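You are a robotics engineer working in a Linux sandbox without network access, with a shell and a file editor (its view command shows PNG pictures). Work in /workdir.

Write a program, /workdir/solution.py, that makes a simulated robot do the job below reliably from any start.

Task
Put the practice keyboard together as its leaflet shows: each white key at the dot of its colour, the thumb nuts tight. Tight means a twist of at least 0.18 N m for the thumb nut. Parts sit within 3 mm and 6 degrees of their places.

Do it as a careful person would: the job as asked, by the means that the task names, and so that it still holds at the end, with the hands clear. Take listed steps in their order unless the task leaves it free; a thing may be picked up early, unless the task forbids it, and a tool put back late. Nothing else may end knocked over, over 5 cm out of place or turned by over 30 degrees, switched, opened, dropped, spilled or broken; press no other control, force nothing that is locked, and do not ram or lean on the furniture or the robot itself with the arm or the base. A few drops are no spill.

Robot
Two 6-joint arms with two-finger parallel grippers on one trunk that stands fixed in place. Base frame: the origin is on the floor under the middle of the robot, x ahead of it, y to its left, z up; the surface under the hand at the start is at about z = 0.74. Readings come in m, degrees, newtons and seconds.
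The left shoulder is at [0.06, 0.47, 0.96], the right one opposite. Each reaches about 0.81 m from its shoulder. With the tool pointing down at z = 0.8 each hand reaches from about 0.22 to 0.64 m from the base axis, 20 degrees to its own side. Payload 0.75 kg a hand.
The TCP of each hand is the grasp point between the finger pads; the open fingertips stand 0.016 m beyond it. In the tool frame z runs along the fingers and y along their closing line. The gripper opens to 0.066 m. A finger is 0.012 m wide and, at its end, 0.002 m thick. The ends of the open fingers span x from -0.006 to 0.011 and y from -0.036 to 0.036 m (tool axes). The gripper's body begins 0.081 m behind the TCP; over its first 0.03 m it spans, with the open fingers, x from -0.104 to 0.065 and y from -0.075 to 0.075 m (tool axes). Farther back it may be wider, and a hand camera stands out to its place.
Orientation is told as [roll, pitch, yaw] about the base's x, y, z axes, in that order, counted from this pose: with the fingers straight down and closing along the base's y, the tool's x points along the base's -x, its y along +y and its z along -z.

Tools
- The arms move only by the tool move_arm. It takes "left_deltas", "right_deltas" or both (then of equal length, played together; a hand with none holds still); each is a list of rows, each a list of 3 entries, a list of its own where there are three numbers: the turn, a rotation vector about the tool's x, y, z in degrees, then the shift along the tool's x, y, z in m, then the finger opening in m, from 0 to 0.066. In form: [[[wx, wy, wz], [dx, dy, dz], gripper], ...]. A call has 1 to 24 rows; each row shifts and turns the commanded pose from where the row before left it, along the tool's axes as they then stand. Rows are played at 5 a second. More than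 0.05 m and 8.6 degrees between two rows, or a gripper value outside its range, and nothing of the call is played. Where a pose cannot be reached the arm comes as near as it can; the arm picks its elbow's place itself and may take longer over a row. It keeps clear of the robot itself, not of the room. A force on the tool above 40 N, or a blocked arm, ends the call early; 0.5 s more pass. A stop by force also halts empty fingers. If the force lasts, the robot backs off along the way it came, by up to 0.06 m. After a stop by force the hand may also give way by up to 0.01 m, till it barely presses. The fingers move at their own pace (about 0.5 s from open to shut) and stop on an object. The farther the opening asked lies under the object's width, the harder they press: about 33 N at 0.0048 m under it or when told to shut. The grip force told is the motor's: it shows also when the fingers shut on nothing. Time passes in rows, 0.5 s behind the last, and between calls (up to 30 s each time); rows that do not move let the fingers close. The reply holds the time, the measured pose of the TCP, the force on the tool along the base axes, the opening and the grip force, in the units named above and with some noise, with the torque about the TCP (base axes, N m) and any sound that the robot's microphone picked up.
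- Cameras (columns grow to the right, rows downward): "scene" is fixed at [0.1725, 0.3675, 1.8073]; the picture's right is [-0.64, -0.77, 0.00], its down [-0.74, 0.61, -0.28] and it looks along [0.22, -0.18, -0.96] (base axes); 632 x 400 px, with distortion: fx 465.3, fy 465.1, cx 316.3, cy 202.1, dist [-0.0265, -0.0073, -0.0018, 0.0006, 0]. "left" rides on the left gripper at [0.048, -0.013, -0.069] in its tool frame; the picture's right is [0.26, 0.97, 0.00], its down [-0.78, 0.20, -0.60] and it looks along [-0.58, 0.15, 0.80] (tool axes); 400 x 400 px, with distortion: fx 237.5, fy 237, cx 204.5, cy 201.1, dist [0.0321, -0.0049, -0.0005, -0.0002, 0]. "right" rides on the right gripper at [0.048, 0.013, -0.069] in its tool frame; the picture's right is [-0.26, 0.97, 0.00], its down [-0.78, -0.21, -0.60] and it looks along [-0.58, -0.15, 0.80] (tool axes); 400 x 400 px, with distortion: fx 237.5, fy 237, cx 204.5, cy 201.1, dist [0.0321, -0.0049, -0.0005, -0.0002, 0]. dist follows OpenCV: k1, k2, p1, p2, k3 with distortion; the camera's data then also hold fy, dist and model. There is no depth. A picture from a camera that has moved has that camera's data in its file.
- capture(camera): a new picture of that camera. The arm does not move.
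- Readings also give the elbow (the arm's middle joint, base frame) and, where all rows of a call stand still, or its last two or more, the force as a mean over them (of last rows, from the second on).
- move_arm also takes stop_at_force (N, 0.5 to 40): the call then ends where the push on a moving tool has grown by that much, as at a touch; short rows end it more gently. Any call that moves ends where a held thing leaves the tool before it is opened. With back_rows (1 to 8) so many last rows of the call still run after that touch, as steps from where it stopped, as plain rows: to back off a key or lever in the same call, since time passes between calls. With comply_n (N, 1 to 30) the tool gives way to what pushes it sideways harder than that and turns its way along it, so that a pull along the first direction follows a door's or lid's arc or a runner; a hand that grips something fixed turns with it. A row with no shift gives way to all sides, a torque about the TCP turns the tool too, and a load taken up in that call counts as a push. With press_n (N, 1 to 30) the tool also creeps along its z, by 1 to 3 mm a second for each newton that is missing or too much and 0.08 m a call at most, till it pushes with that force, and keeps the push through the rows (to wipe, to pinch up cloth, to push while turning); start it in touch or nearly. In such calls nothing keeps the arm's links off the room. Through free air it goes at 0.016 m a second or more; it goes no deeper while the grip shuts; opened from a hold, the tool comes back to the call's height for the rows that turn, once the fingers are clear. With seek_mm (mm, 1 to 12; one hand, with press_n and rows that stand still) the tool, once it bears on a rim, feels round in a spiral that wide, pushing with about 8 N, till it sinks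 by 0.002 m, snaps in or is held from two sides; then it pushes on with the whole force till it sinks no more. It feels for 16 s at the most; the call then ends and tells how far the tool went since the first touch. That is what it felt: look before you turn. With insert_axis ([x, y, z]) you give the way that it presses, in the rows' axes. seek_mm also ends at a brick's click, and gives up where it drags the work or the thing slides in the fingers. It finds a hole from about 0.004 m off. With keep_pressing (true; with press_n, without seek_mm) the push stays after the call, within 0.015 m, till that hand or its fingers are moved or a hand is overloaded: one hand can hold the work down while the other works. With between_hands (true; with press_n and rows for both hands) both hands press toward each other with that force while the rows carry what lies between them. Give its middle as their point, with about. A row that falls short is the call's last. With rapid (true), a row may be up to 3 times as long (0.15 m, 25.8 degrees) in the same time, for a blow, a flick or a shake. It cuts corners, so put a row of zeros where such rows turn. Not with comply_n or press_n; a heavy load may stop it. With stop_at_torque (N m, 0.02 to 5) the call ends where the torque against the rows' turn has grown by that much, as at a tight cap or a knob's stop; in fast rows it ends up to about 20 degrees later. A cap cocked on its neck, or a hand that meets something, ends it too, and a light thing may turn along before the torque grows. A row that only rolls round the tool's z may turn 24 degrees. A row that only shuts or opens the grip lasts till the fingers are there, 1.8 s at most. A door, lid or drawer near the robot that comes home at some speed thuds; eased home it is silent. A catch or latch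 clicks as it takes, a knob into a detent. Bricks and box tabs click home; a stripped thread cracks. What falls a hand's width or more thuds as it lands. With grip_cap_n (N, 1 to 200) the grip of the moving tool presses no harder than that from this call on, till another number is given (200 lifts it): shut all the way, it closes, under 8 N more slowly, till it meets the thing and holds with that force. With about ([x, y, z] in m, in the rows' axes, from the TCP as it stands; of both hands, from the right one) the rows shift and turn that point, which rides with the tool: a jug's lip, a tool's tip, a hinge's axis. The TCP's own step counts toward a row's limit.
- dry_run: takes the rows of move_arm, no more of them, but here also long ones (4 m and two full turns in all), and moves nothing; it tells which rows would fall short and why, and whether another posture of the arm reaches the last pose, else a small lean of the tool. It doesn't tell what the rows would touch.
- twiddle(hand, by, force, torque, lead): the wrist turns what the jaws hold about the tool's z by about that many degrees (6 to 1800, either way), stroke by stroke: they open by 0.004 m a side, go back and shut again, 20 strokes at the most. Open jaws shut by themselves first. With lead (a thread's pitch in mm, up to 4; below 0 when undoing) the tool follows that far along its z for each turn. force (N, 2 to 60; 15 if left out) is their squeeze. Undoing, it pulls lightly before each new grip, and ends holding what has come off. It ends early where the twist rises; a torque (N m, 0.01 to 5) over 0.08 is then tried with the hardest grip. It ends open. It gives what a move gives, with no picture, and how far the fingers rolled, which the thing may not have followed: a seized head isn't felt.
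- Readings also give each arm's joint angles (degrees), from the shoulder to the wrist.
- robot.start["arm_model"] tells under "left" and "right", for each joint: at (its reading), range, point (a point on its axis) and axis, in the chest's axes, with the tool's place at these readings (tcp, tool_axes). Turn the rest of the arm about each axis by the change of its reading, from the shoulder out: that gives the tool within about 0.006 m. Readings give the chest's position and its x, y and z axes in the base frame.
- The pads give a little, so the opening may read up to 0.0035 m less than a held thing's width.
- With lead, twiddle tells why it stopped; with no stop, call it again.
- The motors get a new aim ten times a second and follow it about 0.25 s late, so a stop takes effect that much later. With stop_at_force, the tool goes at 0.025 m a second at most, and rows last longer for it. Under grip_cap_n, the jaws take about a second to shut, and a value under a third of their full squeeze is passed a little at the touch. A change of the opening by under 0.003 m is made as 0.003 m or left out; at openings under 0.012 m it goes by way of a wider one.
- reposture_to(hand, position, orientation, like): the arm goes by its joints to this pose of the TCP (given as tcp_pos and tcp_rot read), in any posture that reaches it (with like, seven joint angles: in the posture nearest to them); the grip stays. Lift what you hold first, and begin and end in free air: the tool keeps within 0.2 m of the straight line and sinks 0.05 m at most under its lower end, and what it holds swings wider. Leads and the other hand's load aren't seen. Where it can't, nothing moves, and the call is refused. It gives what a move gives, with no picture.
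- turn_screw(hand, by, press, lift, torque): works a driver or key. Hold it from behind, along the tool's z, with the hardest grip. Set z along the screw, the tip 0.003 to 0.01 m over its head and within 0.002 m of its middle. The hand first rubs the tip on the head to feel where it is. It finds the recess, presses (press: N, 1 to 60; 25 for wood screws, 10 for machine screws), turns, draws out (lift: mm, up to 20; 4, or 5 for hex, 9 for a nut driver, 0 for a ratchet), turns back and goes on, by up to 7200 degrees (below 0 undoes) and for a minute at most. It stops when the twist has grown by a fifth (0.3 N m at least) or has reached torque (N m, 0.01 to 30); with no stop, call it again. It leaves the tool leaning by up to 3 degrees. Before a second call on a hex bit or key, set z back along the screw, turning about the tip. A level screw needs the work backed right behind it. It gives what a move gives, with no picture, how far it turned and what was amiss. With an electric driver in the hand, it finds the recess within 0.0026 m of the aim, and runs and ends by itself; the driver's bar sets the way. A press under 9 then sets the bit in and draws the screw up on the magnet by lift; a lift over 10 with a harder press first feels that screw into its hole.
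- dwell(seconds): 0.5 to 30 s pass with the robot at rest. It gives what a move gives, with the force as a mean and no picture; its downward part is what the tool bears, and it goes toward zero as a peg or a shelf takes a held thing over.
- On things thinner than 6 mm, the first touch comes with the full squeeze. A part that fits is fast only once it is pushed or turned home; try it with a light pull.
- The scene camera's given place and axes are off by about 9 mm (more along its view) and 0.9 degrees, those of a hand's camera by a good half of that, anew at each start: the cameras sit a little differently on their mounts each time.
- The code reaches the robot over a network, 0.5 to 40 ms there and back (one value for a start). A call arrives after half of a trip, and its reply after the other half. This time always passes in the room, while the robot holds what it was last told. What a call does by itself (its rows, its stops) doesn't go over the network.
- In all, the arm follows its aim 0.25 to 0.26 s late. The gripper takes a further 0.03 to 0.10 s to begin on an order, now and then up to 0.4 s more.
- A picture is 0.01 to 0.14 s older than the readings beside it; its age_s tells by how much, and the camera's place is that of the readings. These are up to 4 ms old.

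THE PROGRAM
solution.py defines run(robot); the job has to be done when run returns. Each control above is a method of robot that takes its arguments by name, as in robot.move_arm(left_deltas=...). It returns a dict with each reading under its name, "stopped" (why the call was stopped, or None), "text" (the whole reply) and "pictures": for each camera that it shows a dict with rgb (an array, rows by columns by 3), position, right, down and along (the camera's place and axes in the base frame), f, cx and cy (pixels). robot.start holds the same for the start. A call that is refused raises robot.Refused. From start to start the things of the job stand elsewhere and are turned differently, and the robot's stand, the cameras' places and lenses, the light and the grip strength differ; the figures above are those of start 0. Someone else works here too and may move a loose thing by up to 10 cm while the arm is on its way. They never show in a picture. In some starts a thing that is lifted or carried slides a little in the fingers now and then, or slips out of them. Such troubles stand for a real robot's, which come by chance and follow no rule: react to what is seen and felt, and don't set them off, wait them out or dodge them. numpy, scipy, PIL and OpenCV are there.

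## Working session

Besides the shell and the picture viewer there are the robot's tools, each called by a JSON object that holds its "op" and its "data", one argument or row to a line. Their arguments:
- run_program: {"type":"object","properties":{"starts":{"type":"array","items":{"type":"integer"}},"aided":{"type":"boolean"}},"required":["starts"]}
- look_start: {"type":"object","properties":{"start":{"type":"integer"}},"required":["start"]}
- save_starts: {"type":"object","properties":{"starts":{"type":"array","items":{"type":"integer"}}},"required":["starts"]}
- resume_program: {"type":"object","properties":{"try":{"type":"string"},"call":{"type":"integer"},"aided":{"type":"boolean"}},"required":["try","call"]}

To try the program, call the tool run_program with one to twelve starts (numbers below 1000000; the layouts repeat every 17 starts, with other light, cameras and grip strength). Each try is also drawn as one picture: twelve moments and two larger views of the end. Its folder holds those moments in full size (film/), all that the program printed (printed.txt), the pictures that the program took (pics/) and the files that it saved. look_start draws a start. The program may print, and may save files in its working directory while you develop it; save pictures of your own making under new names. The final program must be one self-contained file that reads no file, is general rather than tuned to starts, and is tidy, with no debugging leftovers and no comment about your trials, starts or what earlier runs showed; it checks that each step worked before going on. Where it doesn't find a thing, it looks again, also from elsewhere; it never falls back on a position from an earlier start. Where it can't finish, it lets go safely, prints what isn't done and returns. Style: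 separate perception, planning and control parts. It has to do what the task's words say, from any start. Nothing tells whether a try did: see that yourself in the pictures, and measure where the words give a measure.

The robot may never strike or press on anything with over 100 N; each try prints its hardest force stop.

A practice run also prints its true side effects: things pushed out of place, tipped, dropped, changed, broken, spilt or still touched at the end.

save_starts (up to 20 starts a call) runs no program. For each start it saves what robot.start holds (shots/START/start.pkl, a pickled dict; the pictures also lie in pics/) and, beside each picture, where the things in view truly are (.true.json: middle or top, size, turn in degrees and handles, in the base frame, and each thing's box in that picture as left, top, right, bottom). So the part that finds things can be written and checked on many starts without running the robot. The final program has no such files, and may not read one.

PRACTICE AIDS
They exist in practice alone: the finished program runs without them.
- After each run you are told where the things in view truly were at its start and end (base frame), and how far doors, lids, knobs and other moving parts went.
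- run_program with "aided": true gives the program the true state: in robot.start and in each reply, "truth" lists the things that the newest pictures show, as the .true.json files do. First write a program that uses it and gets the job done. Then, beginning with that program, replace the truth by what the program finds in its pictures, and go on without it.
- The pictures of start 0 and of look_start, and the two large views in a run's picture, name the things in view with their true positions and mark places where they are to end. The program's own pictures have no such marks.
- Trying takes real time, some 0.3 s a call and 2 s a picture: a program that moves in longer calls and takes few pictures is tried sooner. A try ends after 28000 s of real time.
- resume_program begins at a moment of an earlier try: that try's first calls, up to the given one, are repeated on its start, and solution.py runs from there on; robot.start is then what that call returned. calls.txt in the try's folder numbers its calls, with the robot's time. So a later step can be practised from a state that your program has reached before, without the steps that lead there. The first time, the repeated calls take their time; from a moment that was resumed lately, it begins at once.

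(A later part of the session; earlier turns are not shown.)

```bash
cd /workdir && cat src/70_arm.py src/80_skills.py
```

```text
# ======================================================================
# Control: moving a soft, sticky arm precisely
# ======================================================================

def lead(joints, step):
    """How far ahead of the joints their command has to be, against weight and friction, for them to make a step."""
    load = max(math.sin(joints[1]), 0.0)
    play = np.array([0.1, 0.85 + 0.9 * load, 0.3, 0.1, 0.15, 0.15])
    return (play * np.clip(step / (0.05 * DEG), -1, 1) - (0, 0.2 + 0.6 * load, 0, 0, 0, 0)) * DEG


class Arm:
    """Moves one arm by its joints, leading each by as much as its friction holds it back."""

    def __init__(self, robot, side):
        self.robot, self.side = robot, side
        self.kinematics = Kinematics(robot.start["arm_model"][side], robot.start["chest position"])
        self.correction = np.eye(4)
        self.opening = self.last_opening = WIDE_OPEN
        self._read(robot.start)
        self.command = self.joints.copy()
        camera = View.told_pose(robot.start["pictures"][side])
        self.kinematics.told_mount = inverse(self.kinematics.forward(self.joints)) @ camera
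        cast = View(robot.start["pictures"][side], self.kinematics, self.joints, None).finger_colour()
        self.gain = np.float32((1, 1, 0.96) / cast)
        self.held, self.hold, self.errand = None, None, None
        self.mishaps = collections.Counter()

    def _read(self, reply):
        self.reply = reply
        rotation = Rotation.from_euler("xyz", reply[self.side + "_tcp_rot"], degrees=True).as_matrix()
        told = pose(rotation, 1000 * np.array(reply[self.side + "_tcp_pos"])) @ FINGERS_DOWN
        coarse = np.delete(reply[self.side + "_joint angles"], 2) * self.kinematics.signs * DEG
        fine = self.kinematics.backward(told)
        self.joints = fine if fine is not None and np.abs(fine - coarse).max() < DEG else coarse
        self.width = 1000 * reply[self.side + "_grip_width"]

    @property
    def tool(self):
        return self.correction @ self.kinematics.tool(self.joints)

    @property
    def holding(self):
        return self.held is not None and self.width > 6

    @property
    def twist(self):
        """The torque in N m against a clockwise roll of the hand, with the wrist's own friction."""
        return -np.dot(self.reply[self.side + "_wrist_torque"], self.kinematics.forward(self.joints)[:3, 2])

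    def solve(self, tool):
        return self.kinematics.joints(inverse(self.correction) @ tool)

    def _rows(self, start, end):
        twist = to_twist(inverse(self.kinematics.forward(start)) @ self.kinematics.forward(end))
        if np.linalg.norm(twist[:3]) > 49 or np.linalg.norm(twist[3:]) > 8.5 * DEG:
            return self._rows(start, (start + end) / 2) + self._rows((start + end) / 2, end)
        return [[(twist[3:] / DEG).tolist(), (twist[:3] / 1000).tolist(), self.opening / 1000]]

    def _send(self, commands, **options):
        commands = [self.command] * (self.opening != self.last_opening) + commands
        rows = [row for pair in zip([self.command, *commands], commands) for row in self._rows(*pair)]
        self.command, self.last_opening = commands[-1].copy(), self.opening
        for first in range(0, len(rows), 24):
            self._read(self.robot.move_arm(**{self.side + "_deltas": rows[first:first + 24]}, **options))
            if self.reply["stopped"] or "out of reach" in self.reply["text"]:
                self.command = self.joints.copy()
                return False
        return True

    def follow(self, path, touching=False, **options):
        """Goes through joint readings, one a row. Returns whether nothing stopped it.

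        Unless the hand is touching something, its miss tells how far the robot's command has drifted.
        """
        leads = np.array([lead(after, after - before) for before, after in zip([self.joints, *path], path)])
        if not self._send([self.joints + leads[0]] + list(path + leads), **options):
            return False
        if not touching:
            self.command -= 0.5 * np.clip(wrap(path[-1] - self.joints), -DEG, DEG)
        return True

    def steer(self, tools, touching=False, **options):
        """Goes through tool poses, one a row."""
        path = [self.solve(tool) for tool in tools]
        if any(joints is None for joints in path) or np.abs(np.diff([self.joints, *path], axis=0)).max() > 40 * DEG:
            return False
        return self.follow(path, touching, **options)

    def sweep(self, *stations):
        """Goes smoothly through stations in joint space."""
        path = np.concatenate([np.linspace(a, b, 12) for a, b in zip([self.joints, *stations], stations)])
        tools = [self.kinematics.forward(joints) for joints in path]
        twists = np.array([to_twist(inverse(a) @ b) for a, b in zip(tools, tools[1:])])
        rows = np.maximum(np.linalg.norm(twists[:, :3], axis=1) / 36, np.linalg.norm(twists[:, 3:], axis=1) / (7.5 * DEG))
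        progress = np.r_[0, np.cumsum(rows + 1e-9)]
        pace = np.cumsum(np.r_[0.4, np.ones(int(progress[-1])), 0.5, 0.15])
        marks = pace / pace[-1] * progress[-1]
        return self.follow(list(np.column_stack([np.interp(marks, progress, column) for column in path.T])))

    def glide(self, tool, step=12.0, touching=False):
        """Goes straight to a tool pose, in rows of about `step` mm that get shorter toward the end."""
        start = self.tool
        twist = to_twist(inverse(start) @ tool)
        count = int(max(np.linalg.norm(twist[:3]) / step, np.linalg.norm(twist[3:]) / (4 * DEG)) * 1.4) + 1
        return self.steer([blend(start, tool, 1 - (1 - k / count) ** 1.6) for k in range(1, count + 1)], touching)

    def miss(self, tool):
        """The way from the fingertips to where they would be at this tool pose."""
        return apply(tool, (0, 0, FINGER_TIP)) - apply(self.tool, (0, 0, FINGER_TIP))

    def settle(self, tool, sideways, upright, tries=4):
        """Goes to a tool pose in free air, again and again till it is there within these tolerances."""
        for _ in range(tries):
            if not self.glide(tool):
                return False
            miss = np.linalg.norm(self.miss(tool) / (sideways, sideways, upright))
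            if miss < 1:
                break
        return miss < 2.5

    def sink(self, tool):
        """Goes slowly down to a tool pose where it may touch something, and makes up for a little of its lag."""
        arrived = self.glide(tool, 3, touching=True)
        lag = min(-self.miss(tool)[2], 2.5)
        return arrived and (lag < 1 or self.steer([shift(z=-lag) @ tool], touching=True))

    def lift(self, height, step=12.0):
        """Goes straight up, and in toward the shoulder where the reach ends."""
        start = self.tool
        straight = next((up for up in np.arange(height, 0, -5) if self.solve(shift(z=up) @ start) is not None), 0)
        if straight > 0:
            self.glide(shift(z=straight) @ start, step)
        if straight < height:
            self.sweep(raised(self.kinematics, self.joints, height - straight))

    def grip(self, opening):
        self.opening = float(np.clip(opening, 0, WIDE_OPEN))
        self._send([self.command])

    def travel(self, joints, ceiling):
        """Goes to a far posture, over everything that is lower than the ceiling."""
        load = apply(self.hold, self.held.shape.corners) if self.held else np.zeros((0, 3))
        self.correction = np.eye(4)
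        return self.sweep(*way_over(self.kinematics, self.joints, joints, load, ceiling))

    def picture(self):
        """A new view of this hand's camera."""
        view = View(self.robot.capture(camera=self.side)["pictures"][self.side], self.kinematics, self.joints, self.gain)
        view.pose = self.correction @ view.pose
        view.hide_fingers(self.width)
        return view

    def trust(self, view):
        """Takes the hand to be where the fit of its newest view says."""
        self.correction = view.pose @ inverse(self.kinematics.camera(view.joints))

    @property
    def parked(self):
        return self.kinematics.backward(shift(330, 0.9 * self.kinematics.shoulder[1], 1010) @ FINGERS_DOWN)



# ======================================================================
# Control: taking, setting down and fitting parts
# ======================================================================

class Lowering:
    """Brings the part in one hand down over its pins, first one pin and then the other."""

    def __init__(self, lookout, arm, step, goal):
        self.lookout, self.bench, self.arm, self.part = lookout, lookout.bench, arm, arm.held
        self.seat = inverse(self.bench.bed.pose) @ goal
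        self.seat[2, 3] = step.seat[2, 3]
        camera = apply(self.seat @ inverse(arm.hold), arm.kinematics.mount[:3, 3])
        self.pins = np.array(sorted(step.pins, key=lambda pin: (-pin[2], np.linalg.norm(pin - camera))))
        self.span = self.pins[-1] - self.pins[0]
        # Where both pins are equally high, the part is tilted so that it meets the second one later.
        self.tilt = np.cross(self.span, UP) * max(0.0, 6 + self.span[2]) / max(self.span @ self.span, 1)

    def over(self, height, aside=(0, 0), swing=0.0, tilted=1.0):
        """The tool pose that holds the first hole at a height over its pin, shifted aside or swung about the pin."""
        pivot = shift(*self.pins[0, :2], self.seat[2, 3])
        turn = pivot @ turn_z(swing) @ from_twist(np.r_[0, 0, 0, tilted * self.tilt]) @ inverse(pivot)
        return self.bench.bed.pose @ shift(*aside, height - self.seat[2, 3]) @ turn @ self.seat @ inverse(self.arm.hold)

    @property
    def holes(self):
        """Where the lower ends of the part's holes were last seen, in the bed's frame."""
        holes = self.pins * (1, 1, 0) + UP * self.seat[2, 3]
        return apply(inverse(self.bench.bed.pose) @ self.part.pose @ inverse(self.seat), holes)

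    @property
    def height(self):
        return self.holes[0, 2]

    def depths(self):
        """Looks, and returns how deep each pin is in its hole; zero or less where it isn't in."""
        self.lookout.sight_bed(self.arm)
        offsets = self.pins - self.holes
        trace("  holes", (-offsets).round(1).tolist(), self.arm.reply[self.arm.side + "_ft_force"])
        return offsets[:, 2] * (np.linalg.norm(offsets[:, :2], axis=1) < 4)

    def approach(self):
        arm, top = self.arm, self.pins[0, 2]
        self.lookout.send(arm, above(arm.kinematics, self.over(top), 38))
        self.lookout.sight_bed(arm, first=True)

    def meet_first_pin(self):
        arm, top = self.arm, self.pins[0, 2]
        for radius in (0.0, 1.1, 1.9, 1.1, 2.7):
            arm.glide(self.over(top + 5))
            self.depths()
            if not arm.settle(self.over(top + 2.5), 0.8, 1.3):
                continue
            for height in (1.0, -0.5, -2.0):
                arm.steer([self.over(top + height + 1.5 * (1 - share), radius * sway) for share, sway in circling(10 if radius else 1)], True)
                trace("    step", arm.miss(self.over(top + height)).round(1), arm.reply[arm.side + "_ft_force"])
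            arm.sink(self.over(top - 4.5))
            if self.depths()[0] > 2.2:
                return
        raise Trouble(f"the {self.part.name} does not find its pin")

    def slide(self, end, tilted=1.0):
        """Takes the part along its pins to a height, in short steps, and jiggles it past the step in a stud."""
        arm, height, binds = self.arm, self.height, 0
        while height != end:
            height = max(end, height - 9, SHANK_TOP - 6 if height > SHANK_TOP - 3 else end)
            arm.glide(self.over(height, tilted=tilted), 3, touching=True)
            if arm.miss(self.over(height, tilted=tilted))[2] < -3.3:
                binds += 1
                self.depths()
                if binds > 8:
                    raise Trouble(f"the {self.part.name} binds on its pin")
                height = self.height
                self.jiggle(height, tilted, binds)
                self.depths()

    def jiggle(self, height, tilted, bearing):
        """Rubs the part to and fro over whatever holds it up, with a growing push."""
        self.arm.steer([self.over(height - 4 * share, (1.8 + 1.5 * share) * sway, 0, tilted)
                        for share, sway in crisscross(23, bearing)], True)

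    def meet_second_pin(self, lowest):
        arm, (first, second) = self.arm, self.pins[:, 2]
        start, end = min(first - 4, second + 3), max(lowest, second - 9)
        clear_of_neighbour = 0.6 * DEG * (self.part.kind == "key")
        for radius in (0.7, 1.4, 2.2, 3.0) + (4.0,) * (self.part.kind == "rail"):
            self.slide(start)
            reach = radius / np.linalg.norm(self.span[:2]) + 0.15 * DEG
            arm.steer([self.over(start + (end - start) * share, (0, 0), clear_of_neighbour * share + reach * sway[1], 1 - share)
                       for share, sway in wiggle(22)], True)
            if self.depths().min() > 2.6:
                return
        raise Trouble(f"the {self.part.name} does not go down")

    def lowest(self):
        """The lowest height to which the hand can take the part and still open."""
        heights = self.seat[2, 3] + np.arange(0.5, 17)
        rooms = [hand_room(self.over(height, tilted=0), self.arm.width + 5, self.bench.apart_from(self.part), 0) for height in heights]
        return max([heights[0]] + [height + 1 for height, clear in zip(heights, rooms) if clear < 0.7])


class Fitter:
    """The hands' skills."""

    def __init__(self, lookout):
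        self.lookout, self.bench = lookout, lookout.bench

    def widest_opening(self, tool, width, part):
        """The opening that leaves the fingers most room between a part and its neighbours."""
        others = self.bench.apart_from(part)
        return width + 2 * max((9, 7, 5, 4, 3), key=lambda gap: min(gap, hand_room(tool, width + 2 * gap, others, 0)))

    def close_on(self, move, tool):
        """Shuts the fingers, which are about at a tool pose, on a part. Returns by how much they missed that pose."""
        arm = move.arm
        arm.grip(0)
        trace("gripped", arm.width, arm.miss(tool).round(1), arm.reply[arm.side + "_gripper_force"])
        if not -4.5 < arm.width - move.grasp.width < 6:
            raise Trouble(f"the fingers did not close on the {move.part.name}")
        missed = from_twist(to_twist(inverse(arm.tool) @ tool) * (1, 0, 1, 0, 1, 0))
        arm.held, arm.hold, arm.errand = move.part, missed @ inverse(move.grasp.tool), move
        return missed

    def take(self, move):
        """Picks a loose part up."""
        arm, part, grasp = move.arm, move.part, move.grasp
        part.pose = min((part.pose @ turn for turn in symmetries(part.name)), key=lambda like: np.abs(like - move.start).sum())
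        grip = inverse(part.pose) @ move.start @ grasp.tool
        arm.opening = WIDE_OPEN
        self.lookout.send(arm, above(arm.kinematics, part.pose @ grip, 50))
        if not self.lookout.sight_part(arm, part):
            raise Trouble(f"the {part.name} is not where it was")
        tool = part.pose @ grip
        arm.opening = self.widest_opening(tool, grasp.width, part)
        if not (arm.settle(shift(z=26) @ tool, 1.5, 4) and arm.glide(shift(z=3) @ tool, 6) and arm.miss(tool)[2] > -8
                and arm.settle(tool, 1.3, 1.8, 3)):
            raise Trouble(f"the fingers do not get down to the {part.name}")
        missed = self.close_on(move, tool)
        arm.lift(45)
        self.lookout.sight_load(arm, [missed @ blend(inverse(grasp.tool), inverse(grip), share) for share in (1, 0.5)])

    def hand_over(self, offer, onward):
        """Passes the held part to the other hand."""
        giver, taker, part = offer.arm, onward.arm, offer.part
        self.lookout.send(giver, giver.kinematics.joints(offer.goal @ inverse(giver.hold)))
        part.pose = giver.tool @ giver.hold
        taker.opening = WIDE_OPEN
        near = taker.kinematics.joints(part.pose @ onward.grasp.tool @ shift(z=-55))
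        if near is None or not taker.travel(near, self.bench.level + HIGH_ENOUGH):
            raise Trouble(f"the {taker.side} hand does not get to the {part.name}")
        self.lookout.sight_offer(taker, giver)
        tool = part.pose @ onward.grasp.tool
        taker.opening = onward.grasp.width + 20
        if not (taker.settle(tool @ shift(z=-26), 3, 3) and taker.settle(tool, 1.5, 1.5)):
            raise Trouble(f"the {taker.side} hand does not get to the {part.name}")
        self.close_on(onward._replace(start=onward.goal), tool)
        giver.held = None
        giver.grip(offer.grasp.width + 20)
        giver.glide(giver.tool @ shift(z=-60))

    def let_go(self, arm):
        """Opens the fingers just enough, and takes the hand up."""
        part, arm.held = arm.held, None
        part.pose = arm.tool @ arm.hold
        arm.grip(self.widest_opening(arm.tool, arm.width, part))
        arm.glide(shift(z=22) @ arm.tool, 6)
        arm.lift(25)
        arm.grip(WIDE_OPEN)

    def put_down(self, move):
        """Lays the held part on the mat."""
        arm, part, level = move.arm, move.part, self.bench.level
        self.lookout.send(arm, above(arm.kinematics, move.goal @ move.grasp.tool, 45))
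        self.lookout.fit_load(arm, arm.picture())
        for tool in (move.goal @ inverse(arm.hold), move.goal @ move.grasp.tool):
            points = np.vstack([apply(arm.hold, part.shape.corners), hand_points(round(arm.width))[0]])
            tool = shift(z=level - apply(tool, points)[:, 2].min()) @ tool
            if arm.solve(tool) is not None and hand_room(tool, arm.width, self.bench.apart_from(part), 0) > -3:
                break
        if not (arm.glide(shift(z=6) @ tool) and arm.glide(tool, 3, touching=True)):
            raise Trouble(f"the {part.name} does not get down to the mat")
        self.let_go(arm)
        rest = lying(part.shape, quarter_turns(move.goal))
        part.pose = shift(*part.middle[:2], level) @ turn_z(heading(part.pose)) @ shift(*-apply(rest, part.shape.middle)[:2]) @ rest

    def press(self, arm, part, tool, rise):
        """Pushes a part that stands `rise` too high down with the shut fingers, at the place where they held it."""
        tip = apply(inverse(part.pose) @ tool, (PAD_MIDDLE, 0, FINGER[0, 0]))
        top = 60 - min(part.shape.cast(np.array([tip[0], 0, 60]), -UP[None])[0][0], 60)
        tool = shift(z=top - tip[2]) @ tool
        arm.grip(0)
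        arm.glide(shift(z=6) @ tool)
        for depth in np.arange(-2, rise + 2, 4):
            arm.steer([shift(*0.8 * sway, -depth - 4 * share) @ tool for share, sway in circling(8)], True)
            if arm.miss(shift(z=-depth - 4) @ tool)[2] < -7:
                break
        arm.lift(38)
        arm.grip(WIDE_OPEN)

    def seat(self, move, step):
        """Lowers the held part on to its pins, lets it go and sees that it is home."""
        arm, part = move.arm, move.part
        lowering = Lowering(self.lookout, arm, step, move.goal)
        lowering.approach()
        lowering.meet_first_pin()
        lowering.meet_second_pin(lowering.lowest())
        lowering.slide(lowering.lowest(), tilted=0)
        tool = lowering.over(lowering.lowest(), tilted=0)
        trace("release", lowering.lowest() - step.seat[2, 3], arm.miss(tool).round(1))
        self.let_go(arm)
        for presses_left in (2, 1, 0):
            off = self.lookout.sight_seated(arm, part, lowering.seat)
            if off < 2.2:
                part.pose = self.bench.bed.pose @ lowering.seat
                return
            if off > 20 or not presses_left:
                raise Trouble(f"the {part.name} is not in its seat")
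            self.press(arm, part, tool, off)

    def start_nut(self, move, step):
        """Slips the held nut over its stud, down to the start of the thread, and lets it go."""
        lowering = Lowering(self.lookout, move.arm, step, move.goal)
        lowering.approach()
        lowering.meet_first_pin()
        lowering.slide(step.seat[2, 3] + THREAD_LENGTH)
        if lowering.depths()[0] < 6:
            raise Trouble("the nut does not go down its stud")
        self.let_go(move.arm)
        move.part.pose = self.bench.bed.pose @ step.seat @ shift(z=THREAD_LENGTH)

    def back_off(self, arm):
        """Takes a hand up from whatever it was doing, with its part if it still has one."""
        if arm.held and not arm.holding:
            arm.held.pose = arm.tool @ arm.hold
            self.bench.loose.remove(arm.held)
            arm.held = None
        if not arm.held and arm.opening < arm.width + 1 < WIDE_OPEN:
            arm.grip(arm.width + 8)
        arm.lift(np.clip(self.bench.level + HIGH_ENOUGH + 30 - arm.tool[2, 3], 0, 75), 6)
```

```bash
cd /workdir && cat src/75_look.py src/85_screw.py src/90_run.py
```

```text
# ======================================================================
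# Control: looking around
# ======================================================================

class Trouble(Exception):
    """A step didn't work out as it should."""


class Lookout:
    """Takes the hands to where they are needed, one at a time, and keeps the bench up to date from their cameras."""

    def __init__(self, arms, bench):
        self.arms, self.bench = arms, bench

    def park(self, arm):
        if np.abs(arm.joints - arm.parked).max() > 8 * DEG:
            arm.travel(arm.parked, self.bench.level + HIGH_ENOUGH)

    def send(self, arm, joints):
        """Takes one arm to a posture, with the other out of its way."""
        for other in self.arms:
            if other is not arm:
                self.park(other)
        if joints is None or not arm.travel(joints, self.bench.level + HIGH_ENOUGH):
            raise Trouble(f"the {arm.side} arm did not get through")

    def look_at(self, arm, target, distances, used=()):
        """A view of a target from a good place; None if the arm has none, or has its hand full."""
        directions = [unit(target - view.pose[:3, 3]) for view in used]
        joints, _ = best_vantage(arm.kinematics, arm.joints, np.array(target), self.bench.level, distances, directions)
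        if joints is None or arm.held:
            return None
        arm.opening = WIDE_OPEN
        self.send(arm, joints)
        return arm.picture()

    def look_over(self, place, count, distance):
        """Up to so many views of a place from different sides, by the nearest empty hand that can take them."""
        views = []
        for arm in sorted(self.arms, key=lambda arm: np.linalg.norm(arm.kinematics.shoulder - place)):
            while len(views) < count and (view := self.look_at(arm, place, (distance, distance + 50), views)):
                views.append(view)
        return views

    def scan(self, arm, offset=0):
        """Views of the arm's half of the table."""
        side = np.sign(arm.kinematics.shoulder[1])
        rows = [(x, side * (y - offset), self.bench.level)
                for k, y in enumerate((560, 400, 230, 60)[int(side < 0):]) for x in (320, 510)[::(-1) ** k]]
        return [view for view in (self.look_at(arm, target, (270,)) for target in rows) if view]

    def survey(self):
        """Finds the bed, learns each arm's errors from many looks at it, and finds the parts."""
        bench, views, locked = self.bench, [], []
        for arm in self.arms:
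            views += self.scan(arm)
        for arm in self.arms[::-1]:
            views += self._study_bed(arm, views, locked)
        for view in views:
            view.pose = view.pose if view in locked else view.kinematics.camera(view.joints)
            view.hide_fingers(WIDE_OPEN, 9)
        bench.outline_mat(views)
        find_parts(views, bench)
        self._refine(views)
        find_parts(views, bench)

    def _first_lock(self, views):
        """One of these views that shows the bed well, set in the bed's world."""
        for view in sorted(views, key=lambda view: -surface_odds(view)[..., SURFACES.index("walnut")].sum())[:6]:
            view.hide_fingers(WIDE_OPEN, 16)
            bed = find_bed(view, self.bench.level)
            if bed:
                self.bench.bed = self.bench.bed or bed
                view.pose = self.bench.bed.pose @ inverse(bed.pose) @ view.pose
                return view
        return None

    def _study_bed(self, arm, earlier, locked):
        """Takes varied views of the bed and calibrates the arm on them. Adds those that show the bed to `locked`."""
        bench, side = self.bench, np.sign(arm.kinematics.shoulder[1])
        for other in [None] + self.arms:
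            if not bench.bed:
                self._first_lock(self.scan(other, 85) if other else earlier)
        if not bench.bed:
            raise Trouble("the key bed is nowhere to be seen")
        target = apply(bench.bed.pose, (-25, 0, BED_TOP))
        target[1] = side * max(side * target[1] + 25, -50)
        views = []
        for joints in varied_vantages(arm.kinematics, [target], bench.level, 8)[::-1 if arm.joints[5] > 0 else 1]:
            self.send(arm, joints)
            views.append(arm.picture())
        waiting = [view for view in views + earlier if view.kinematics is arm.kinematics]
        own = [self._first_lock(waiting)]
        if own[0] is None:
            raise Trouble(f"the {arm.side} camera does not find the key bed")
        waiting.remove(own[0])
        arm.gain /= colour_excess(own, bench.bed)
        calibrate(locked + own, [bench.bed])
        while waiting:
            view = min(waiting, key=lambda view: min(np.abs(view.joints - known.joints).sum() for known in own))
            waiting.remove(view)
            view.pose = arm.kinematics.camera(view.joints)
            view.hide_fingers(WIDE_OPEN, 16)
            if lock(view, [bench.bed], 10 if len(own) < 4 else 5, 4):
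                own.append(view)
                if len(own) < 5:
                    calibrate(locked + own, [bench.bed])
        locked += own
        calibrate(locked, [bench.bed])
        arm.gain /= colour_excess(own, bench.bed)
        trace("calibrated", arm.side, len(own), arm.kinematics.errors.round(2), arm.gain.round(2))
        return views

    def _refine(self, views):
        """Calibrates once more, with the parts that lie flat on the mat as further landmarks."""
        bench = self.bench
        flat = [part for part in bench.loose if part.pose[2, 2] > 0.997 and abs(apply(part.pose, part.shape.middle * (1, 0, 0))[2] - bench.level) < 4]
        for part in flat:
            middle = part.shape.middle * (1, 1, 0)
            part.pose = shift(*part.middle[:2], bench.level) @ turn_z(heading(part.pose)) @ shift(*-middle)
        landmarks = [bench.bed] + flat
        for reach in (6, 3):
            calibrate(views, landmarks, reach)
        for view in views:
            view.hide_fingers(WIDE_OPEN)
        trace("refined", [arm.kinematics.errors.round(2) for arm in self.arms], np.std([slack(v).moved / [1, 1, 1, DEG, DEG, DEG] for v in views], 0).round(2))

    def check_bed(self):
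        """Finds out where the bed is now. Returns a view of it, or None."""
        for aside in (0, -90, 90):
            for view in self.look_over(apply(self.bench.bed.pose, (-15, aside, KEY_SEAT)), 1, 270):
                found = follow_bed(view, self.bench)
                trace_view(view, [self.bench.bed] + self.bench.fitted, "check_bed %s %s" % (found, brief(self.bench.bed.pose)))
                if found:
                    return view
        return None

    def check_place(self, place):
        """Looks closely at the loose parts around a place."""
        views = self.look_over(np.r_[place[:2], self.bench.level + 10], 3, 220)
        review(views, self.bench)
        for view in views:
            trace_view(view, self.bench.loose, "check_place %s" % self.bench.missing())

    def find_missing(self):
        """Searches the bed and the whole table for as long as a part is missing."""
        if self.bench.missing():
            self.check_place(self.bench.bed.middle)
        for offset, arm in itertools.product((85, 0), self.arms):
            if self.bench.missing():
                views = self.scan(arm, offset)
                review(views, self.bench)
                for view in views:
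                    trace_view(view, self.bench.loose, "find_missing %s" % self.bench.missing())

    def astray(self, view):
        """The fitted parts that a view of the bed does not show in their seats."""
        bench, found = self.bench, []
        for part in bench.fitted:
            seen = Part(part.name, part.pose)
            if clearest_views([view], seen, 1, least=0.4):
                rating = rate([view], seen, bench.apart_from(part), (7, 3), resting([seen], 1.0, 0.8, lift=1.5, tilt=0.5))
                trace("astray?", part.name, round(rating, 2), round(misfit(seen, part.pose), 1))
                if rating < 0.35 or misfit(seen, part.pose) > 4:
                    found.append(part)
        return found

    def sight_part(self, arm, part):
        """Looks at a loose part from where the hand is. Returns whether it lies about where it was believed to."""
        view, others = arm.picture(), self.bench.apart_from(part)
        freedom = resting([part], 12, 5, lift=1.5, tilt=0.3)
        rating = rate([view], part, others, (12, 6, 3), freedom)
        trace_view(view, [part], "part %s %.2f %s" % (part.name, rating, freedom.moved[:3].round(1)))
        return rating > LIKELY

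    def sight_offer(self, taker, giver):
        """Measures, from one hand, where the other holds its part."""
        view, part = taker.picture(), giver.held
        points = hand_points(round(giver.width))[0]
        for portion in (points[:, 2] < -60, (points[:, 2] > -75) & (points[:, 1] > 0), (points[:, 2] > -75) & (points[:, 1] < 0)):
            view.blank(view.free, apply(giver.tool, points[portion]), 5)
        rating = rate([view], part, [], (12, 6, 3), Freedom([part], giver.tool, (3, 3, 3, 0.8, 2, 0.8)))
        trace_view(view, [part], "offer %.2f %s" % (rating, brief(inverse(giver.tool @ giver.hold) @ part.pose)))
        if rating < 0.3:
            raise Trouble(f"the {part.name} has slipped")

    def fit_load(self, arm, view, holds=()):
        """Tries ways in which the part may sit in the fingers, and keeps the best. Returns whether any of them fits."""
        part, pad, best = arm.held, shift(PAD_MIDDLE, 0, 10), (0.0, arm.hold)
        slides = [pad @ shift(x, 0, z) @ turn_y(pitch * DEG) @ inverse(pad) @ arm.hold
                  for x, z in ((0, 0), (0, 5), (7, 0), (-7, 0)) for pitch in (0, -6, 6, -13, 13, -21, 21)]
        for hold in [arm.hold, *holds, *slides[1:]]:
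            part.pose = arm.tool @ hold
            support = fit_edges([view], [part], [in_hand(part, arm.tool, 1.5)], reaches=(12, 6, 3), spacing=4)[part]
            rating = support.share * support.count / (support.count + 4) + 0.06 * (hold is arm.hold)
            best = max(best, (rating, inverse(arm.tool) @ part.pose), key=lambda entry: entry[0])
            if rating > 0.76:
                break
        trace("load", part.name, round(best[0], 2), brief(best[1] @ inverse(arm.hold)), arm.width)
        arm.hold = best[1]
        part.pose = arm.tool @ arm.hold
        trace_view(view, [part], "load")
        return best[0] > 0.45

    def sight_load(self, arm, holds=()):
        """Measures how the part sits in the fingers."""
        if not arm.holding or not self.fit_load(arm, arm.picture(), holds):
            raise Trouble(f"the {arm.held.name} has slipped")

    def sight_bed(self, arm, first=False):
        """Measures where the hand and its load are over the bed."""
        part, bench = arm.held, self.bench
        if not arm.holding:
            raise Trouble(f"the {part.name} has slipped")
        view = arm.picture()
        if not self.fit_load(arm, view):
            raise Trouble(f"the {part.name} has slipped")
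        camera, load = slack(view), in_hand(part, arm.tool, 0.5)
        camera.members.append(part)
        # Once the keys hide the bed, they stand in for it, each with the play that it has on its pins.
        stand_ins = [Part(other.name, other.pose) for other in bench.fitted if part.kind not in ("key", "sharp")]
        landmarks = [bench.bed] + stand_ins
        freedoms = [camera, load] + [resting([other], 0.7, 0.4, 0.3, 0.4) for other in stand_ins]
        freedoms.append(resting(landmarks + bench.fitted, 1.5 if first else 0.6, 0.4 if first else 0.2, 1e-3, 1e-4))
        support = fit_edges([view], landmarks + [part], freedoms, [] if stand_ins else bench.fitted,
                            (12, 6, 3) if first else (5, 3), spacing=6 if stand_ins else 4)
        found = pooled([support[landmark] for landmark in landmarks])
        trace_view(view, [bench.bed, part] + (stand_ins or bench.fitted), "bed %.2f %d all %.2f %d load %.2f %d %s" % (*support[bench.bed], *found, *support[part], (camera.moved / [1, 1, 1, DEG, DEG, DEG]).round(1)))
        if found.share < (0.5 if first else 0.25):
            raise Trouble("the key bed is not where it was")
        arm.trust(view)
        arm.hold = inverse(arm.tool) @ part.pose

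    def sight_seated(self, arm, part, seat):
        """Measures a part that was let go over its seat. Returns how far it is off the seat; infinite if it isn't seen."""
        view, bench = arm.picture(), self.bench
        others = [other for other in bench.fitted if other is not part]
        fit_edges([view], [bench.bed], [slack(view)], others + [part], (6, 3))
        middle, rated = shift(*part.shape.middle), []
        for lift, pitch in ((0, 0), (6, 0), (12, 0), (18, 0), (9, 5), (9, -5), (25, 0), (25, 5), (20, -12)):
            part.pose = bench.bed.pose @ shift(z=lift) @ seat @ middle @ turn_y(pitch * DEG) @ inverse(middle)
            rating = rate([view], part, [bench.bed] + others, (7, 3), resting([part], 1.0, 0.8, lift=2.5, tilt=1.0))
            rated.append((rating, part.pose))
            if rating > SURE:
                break
        rating, part.pose = max(rated, key=lambda entry: entry[0])
        trace_view(view, [bench.bed] + others + [part], "seated %.2f %s" % (rating, brief(inverse(bench.bed.pose @ seat @ middle) @ part.pose @ middle)))
        return misfit(part, bench.bed.pose @ seat) if rating > 0.45 else np.inf

    def sight_nut(self, arm, nut):
        """Measures where the hand is over a nut on its stud, and how high the nut is."""
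        view, things = arm.picture(), [self.bench.bed] + self.bench.fitted
        on_stud = inverse(self.bench.bed.pose) @ nut.pose
        freedoms = [slack(view), resting(things, 1.5, 0.4, 1e-3, 1e-4), resting([nut], 0.3, 0.1, lift=2, tilt=0.3)]
        support = fit_edges([view], things, freedoms, reaches=(12, 6, 3), spacing=6)
        trace_view(view, things, "nut %.2f all %.2f %s" % (support[nut].share, pooled(support.values()).share, brief(inverse(self.bench.bed.pose) @ nut.pose)))
        if support[nut].share > 0.6:
            on_stud[2, 3] = nut.pose[2, 3] - self.bench.level
        nut.pose = self.bench.bed.pose @ on_stud
        if support[nut].share <= 0.6:
            raise Trouble("the nut is not where it was")
        arm.trust(view)


class Screwing:
    """Runs a thumb nut down its stud stroke by stroke, and tightens it."""

    # The twist in N m that has to be read: 0.18 for the nut, and the rest for the wrist's own friction.
    TIGHT = 0.28

    def __init__(self, lookout, nut, step):
        self.lookout, self.bench, self.nut, self.step = lookout, lookout.bench, nut, step
        self.plan = best_stroke(lookout.arms, self.bench, step)
        if not self.plan:
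            raise Trouble("no hand can turn the nut")
        self.arm, self.angle = self.plan.arm, self.plan.first
        trace("SCREW", self.arm.side, brief(self.plan.grasp.tool), round(self.plan.first / DEG), round(self.plan.last / DEG))

    @property
    def gap(self):
        """How high the nut was last seen over the rail."""
        return (inverse(self.bench.bed.pose @ self.step.seat) @ self.nut.pose)[2, 3]

    def at(self, angle, lift=0.0):
        return self.bench.bed.pose @ self.step.seat @ shift(z=self.gap + lift) @ turn_z(angle) @ self.plan.grasp.tool

    def turn(self, by, gripping=True):
        """Takes the hand round the stud, clockwise. Returns the twist against it at the end."""
        angles = np.linspace(self.angle, self.angle - by, int(abs(by) / (8.1 * DEG)) + 2)[1:]
        self.angle -= by
        if not self.arm.steer([self.at(angle, -0.7 * gripping) for angle in angles], gripping):
            raise Trouble("the hand does not get round the nut")
        trace("  turn", round(by / DEG), round(self.arm.twist, 2), self.arm.reply[self.arm.side + "_wrist_torque"], round(self.arm.width, 1), self.arm.miss(self.at(self.angle)).round(1))
        return self.arm.twist / -self.plan.grasp.tool[2, 2]

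    def stroke(self, feeling):
        """Grips the nut, turns it, and goes back. Returns the greatest twist that was read.

        Pads that slip round a tight nut catch on its ribs, so a feeling stroke ends in short steps from one rib to the next.
        """
        arm, width, steps = self.arm, self.plan.grasp.width, [4.3 * DEG] * 7 * feeling
        arm.opening = 0
        twists = [self.turn(step) for step in [self.angle - self.plan.last - sum(steps)] + steps]
        if abs(arm.width - width) > 5:
            raise Trouble("the fingers have lost the nut")
        arm.opening = width + 14
        self.turn(self.angle - self.plan.first, gripping=False)
        return max(twists)

    def tighten(self):
        """Returns once the nut is down and has twice held against enough twist."""
        arm, held, idle = self.arm, 0, 0.0
        arm.opening = self.plan.grasp.width + 14
        self.lookout.send(arm, above(arm.kinematics, self.at(self.angle), 28))
        self.lookout.sight_nut(arm, self.nut)
        mark = self.gap
        while held < 2 or self.gap > 3.5:
            if idle > 3:
                raise Trouble("the nut does not go down tight")
            if np.linalg.norm(arm.miss(self.at(self.angle))) > 1.7 and not arm.settle(self.at(self.angle), 1.5, 1.7):
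                raise Trouble("the fingers do not get down to the nut")
            twist = self.stroke(feeling=bool(held or idle > 0.9 or self.gap < 1.5))
            held += twist > self.TIGHT
            self.lookout.sight_nut(arm, self.nut)
            idle += (self.plan.first - self.plan.last) / (2 * np.pi)
            if self.gap < mark - THREAD_PITCH / 3:
                mark, idle = self.gap, 0.0
            trace("stroke", round(twist, 2), "gap", round(self.gap, 2))
        arm.lift(40)


# ======================================================================
# The job
# ======================================================================

class Assembly:
    """Goes through the leaflet's steps, and sorts out what goes wrong on the way."""

    MOST_MOVES = {"fit": 12, "tighten": 4}

    def __init__(self, robot):
        self.arms, self.bench = [Arm(robot, side) for side in ("left", "right")], Bench()
        self.lookout = Lookout(self.arms, self.bench)
        self.fitter = Fitter(self.lookout)
        self.hitches = (Trouble, robot.Refused)
        self.move = None

    def left_to_do(self):
        """The tasks that are still open, in their order: (verb, step)."""
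        bench = self.bench
        return ([("tighten", step) for part, step in zip(bench.fitted, STEPS) if part.kind == "nut" and part not in bench.tight]
                + [("fit", step) for step in STEPS[len(bench.fitted):]])

    def attempt(self, action, *arguments):
        """Returns whether an action went through."""
        try:
            action(*arguments)
            return True
        except self.hitches as hitch:
            print(f"Hitch: {hitch}.")
            trace("HITCH", action.__name__, hitch)
            return False

    def fit(self, step):
        """Makes one move toward fitting a step's part: to its seat, to a better place, upright, or clear of another."""
        arms, bench, fitter = self.arms, self.bench, self.fitter
        move, onward = fitting_move(arms, bench, step), None
        if not move:
            move, onward = righting_moves(arms, bench, step) or (clearing_move(arms, bench, step), None)
        if not move:
            raise Trouble(f"no hand can get at the {step.name}")
        trace("STEP", step.name, move.part.name, move.arm.side, move.final, bool(onward), round(move.cost, 1), brief(move.grasp.tool))
        self.move = move
        fitter.take(move)
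        if onward:
            fitter.hand_over(move, onward)
        if not move.final:
            fitter.put_down(onward or move)
            return
        (fitter.start_nut if step.name == "nut" else fitter.seat)(move, step)
        bench.loose.remove(move.part)
        bench.fitted.append(move.part)

    def tighten(self, step):
        nut = next(part for part, its_step in zip(self.bench.fitted, STEPS) if its_step is step)
        Screwing(self.lookout, nut, step).tighten()
        self.bench.tight.append(nut)

    def check_bed(self):
        """Finds the bed again, and takes back the last step if its part isn't where it was put."""
        bench, view = self.bench, self.lookout.check_bed()
        if not view:
            raise Trouble("the key bed is nowhere to be seen")
        if bench.fitted and bench.fitted[-1] not in bench.tight and bench.fitted[-1] in self.lookout.astray(view):
            bench.loose.append(bench.fitted.pop())

    def unload(self, arm):
        if arm.holding:
            self.fitter.put_down(unloading_move(arm, self.bench))

    def recover(self, step):
        """Frees the hands after a hitch, and finds out how things stand."""
        for arm in self.arms:
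            self.attempt(self.fitter.back_off, arm)
        self.attempt(self.check_bed)
        for arm in self.arms:
            if not self.attempt(self.unload, arm):
                self.attempt(self.fitter.back_off, arm)
        if self.move:
            self.move.arm.mishaps[id(self.move.grasp)] += 1
        for part in [self.move.part] if self.move else self.bench.named(step.name)[-1:]:
            self.attempt(self.lookout.check_place, part.middle)
        self.attempt(self.lookout.find_missing)

    def work(self):
        moves = collections.Counter()
        self.attempt(self.lookout.find_missing)
        while self.left_to_do():
            verb, step = self.left_to_do()[0]
            moves[verb, id(step)] += 1
            if moves[verb, id(step)] > self.MOST_MOVES[verb]:
                return
            self.move = None
            if any(arm.held for arm in self.arms) or not self.attempt(self.fit if verb == "fit" else self.tighten, step):
                self.recover(step)

    def inspect(self):
        """A last look at the keyboard."""
        view = self.lookout.check_bed()
        for part in self.lookout.astray(view) if view else ():
            print(f"The {part.name} does not look seated.")

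    def finish(self):
        for arm in self.arms:
            self.attempt(self.unload, arm)
            self.attempt(self.lookout.park, arm)
        tasks = [f"{verb} the {step.name}" for verb, step in self.left_to_do()]
        print(f"Not done: {', '.join(tasks)}." if tasks else "The keyboard is put together, and both nuts are tight.")


def run(robot):
    job = Assembly(robot)
    if job.attempt(job.lookout.survey) or job.attempt(job.lookout.survey):
        job.work()
        job.attempt(job.inspect)
    job.finish()
```

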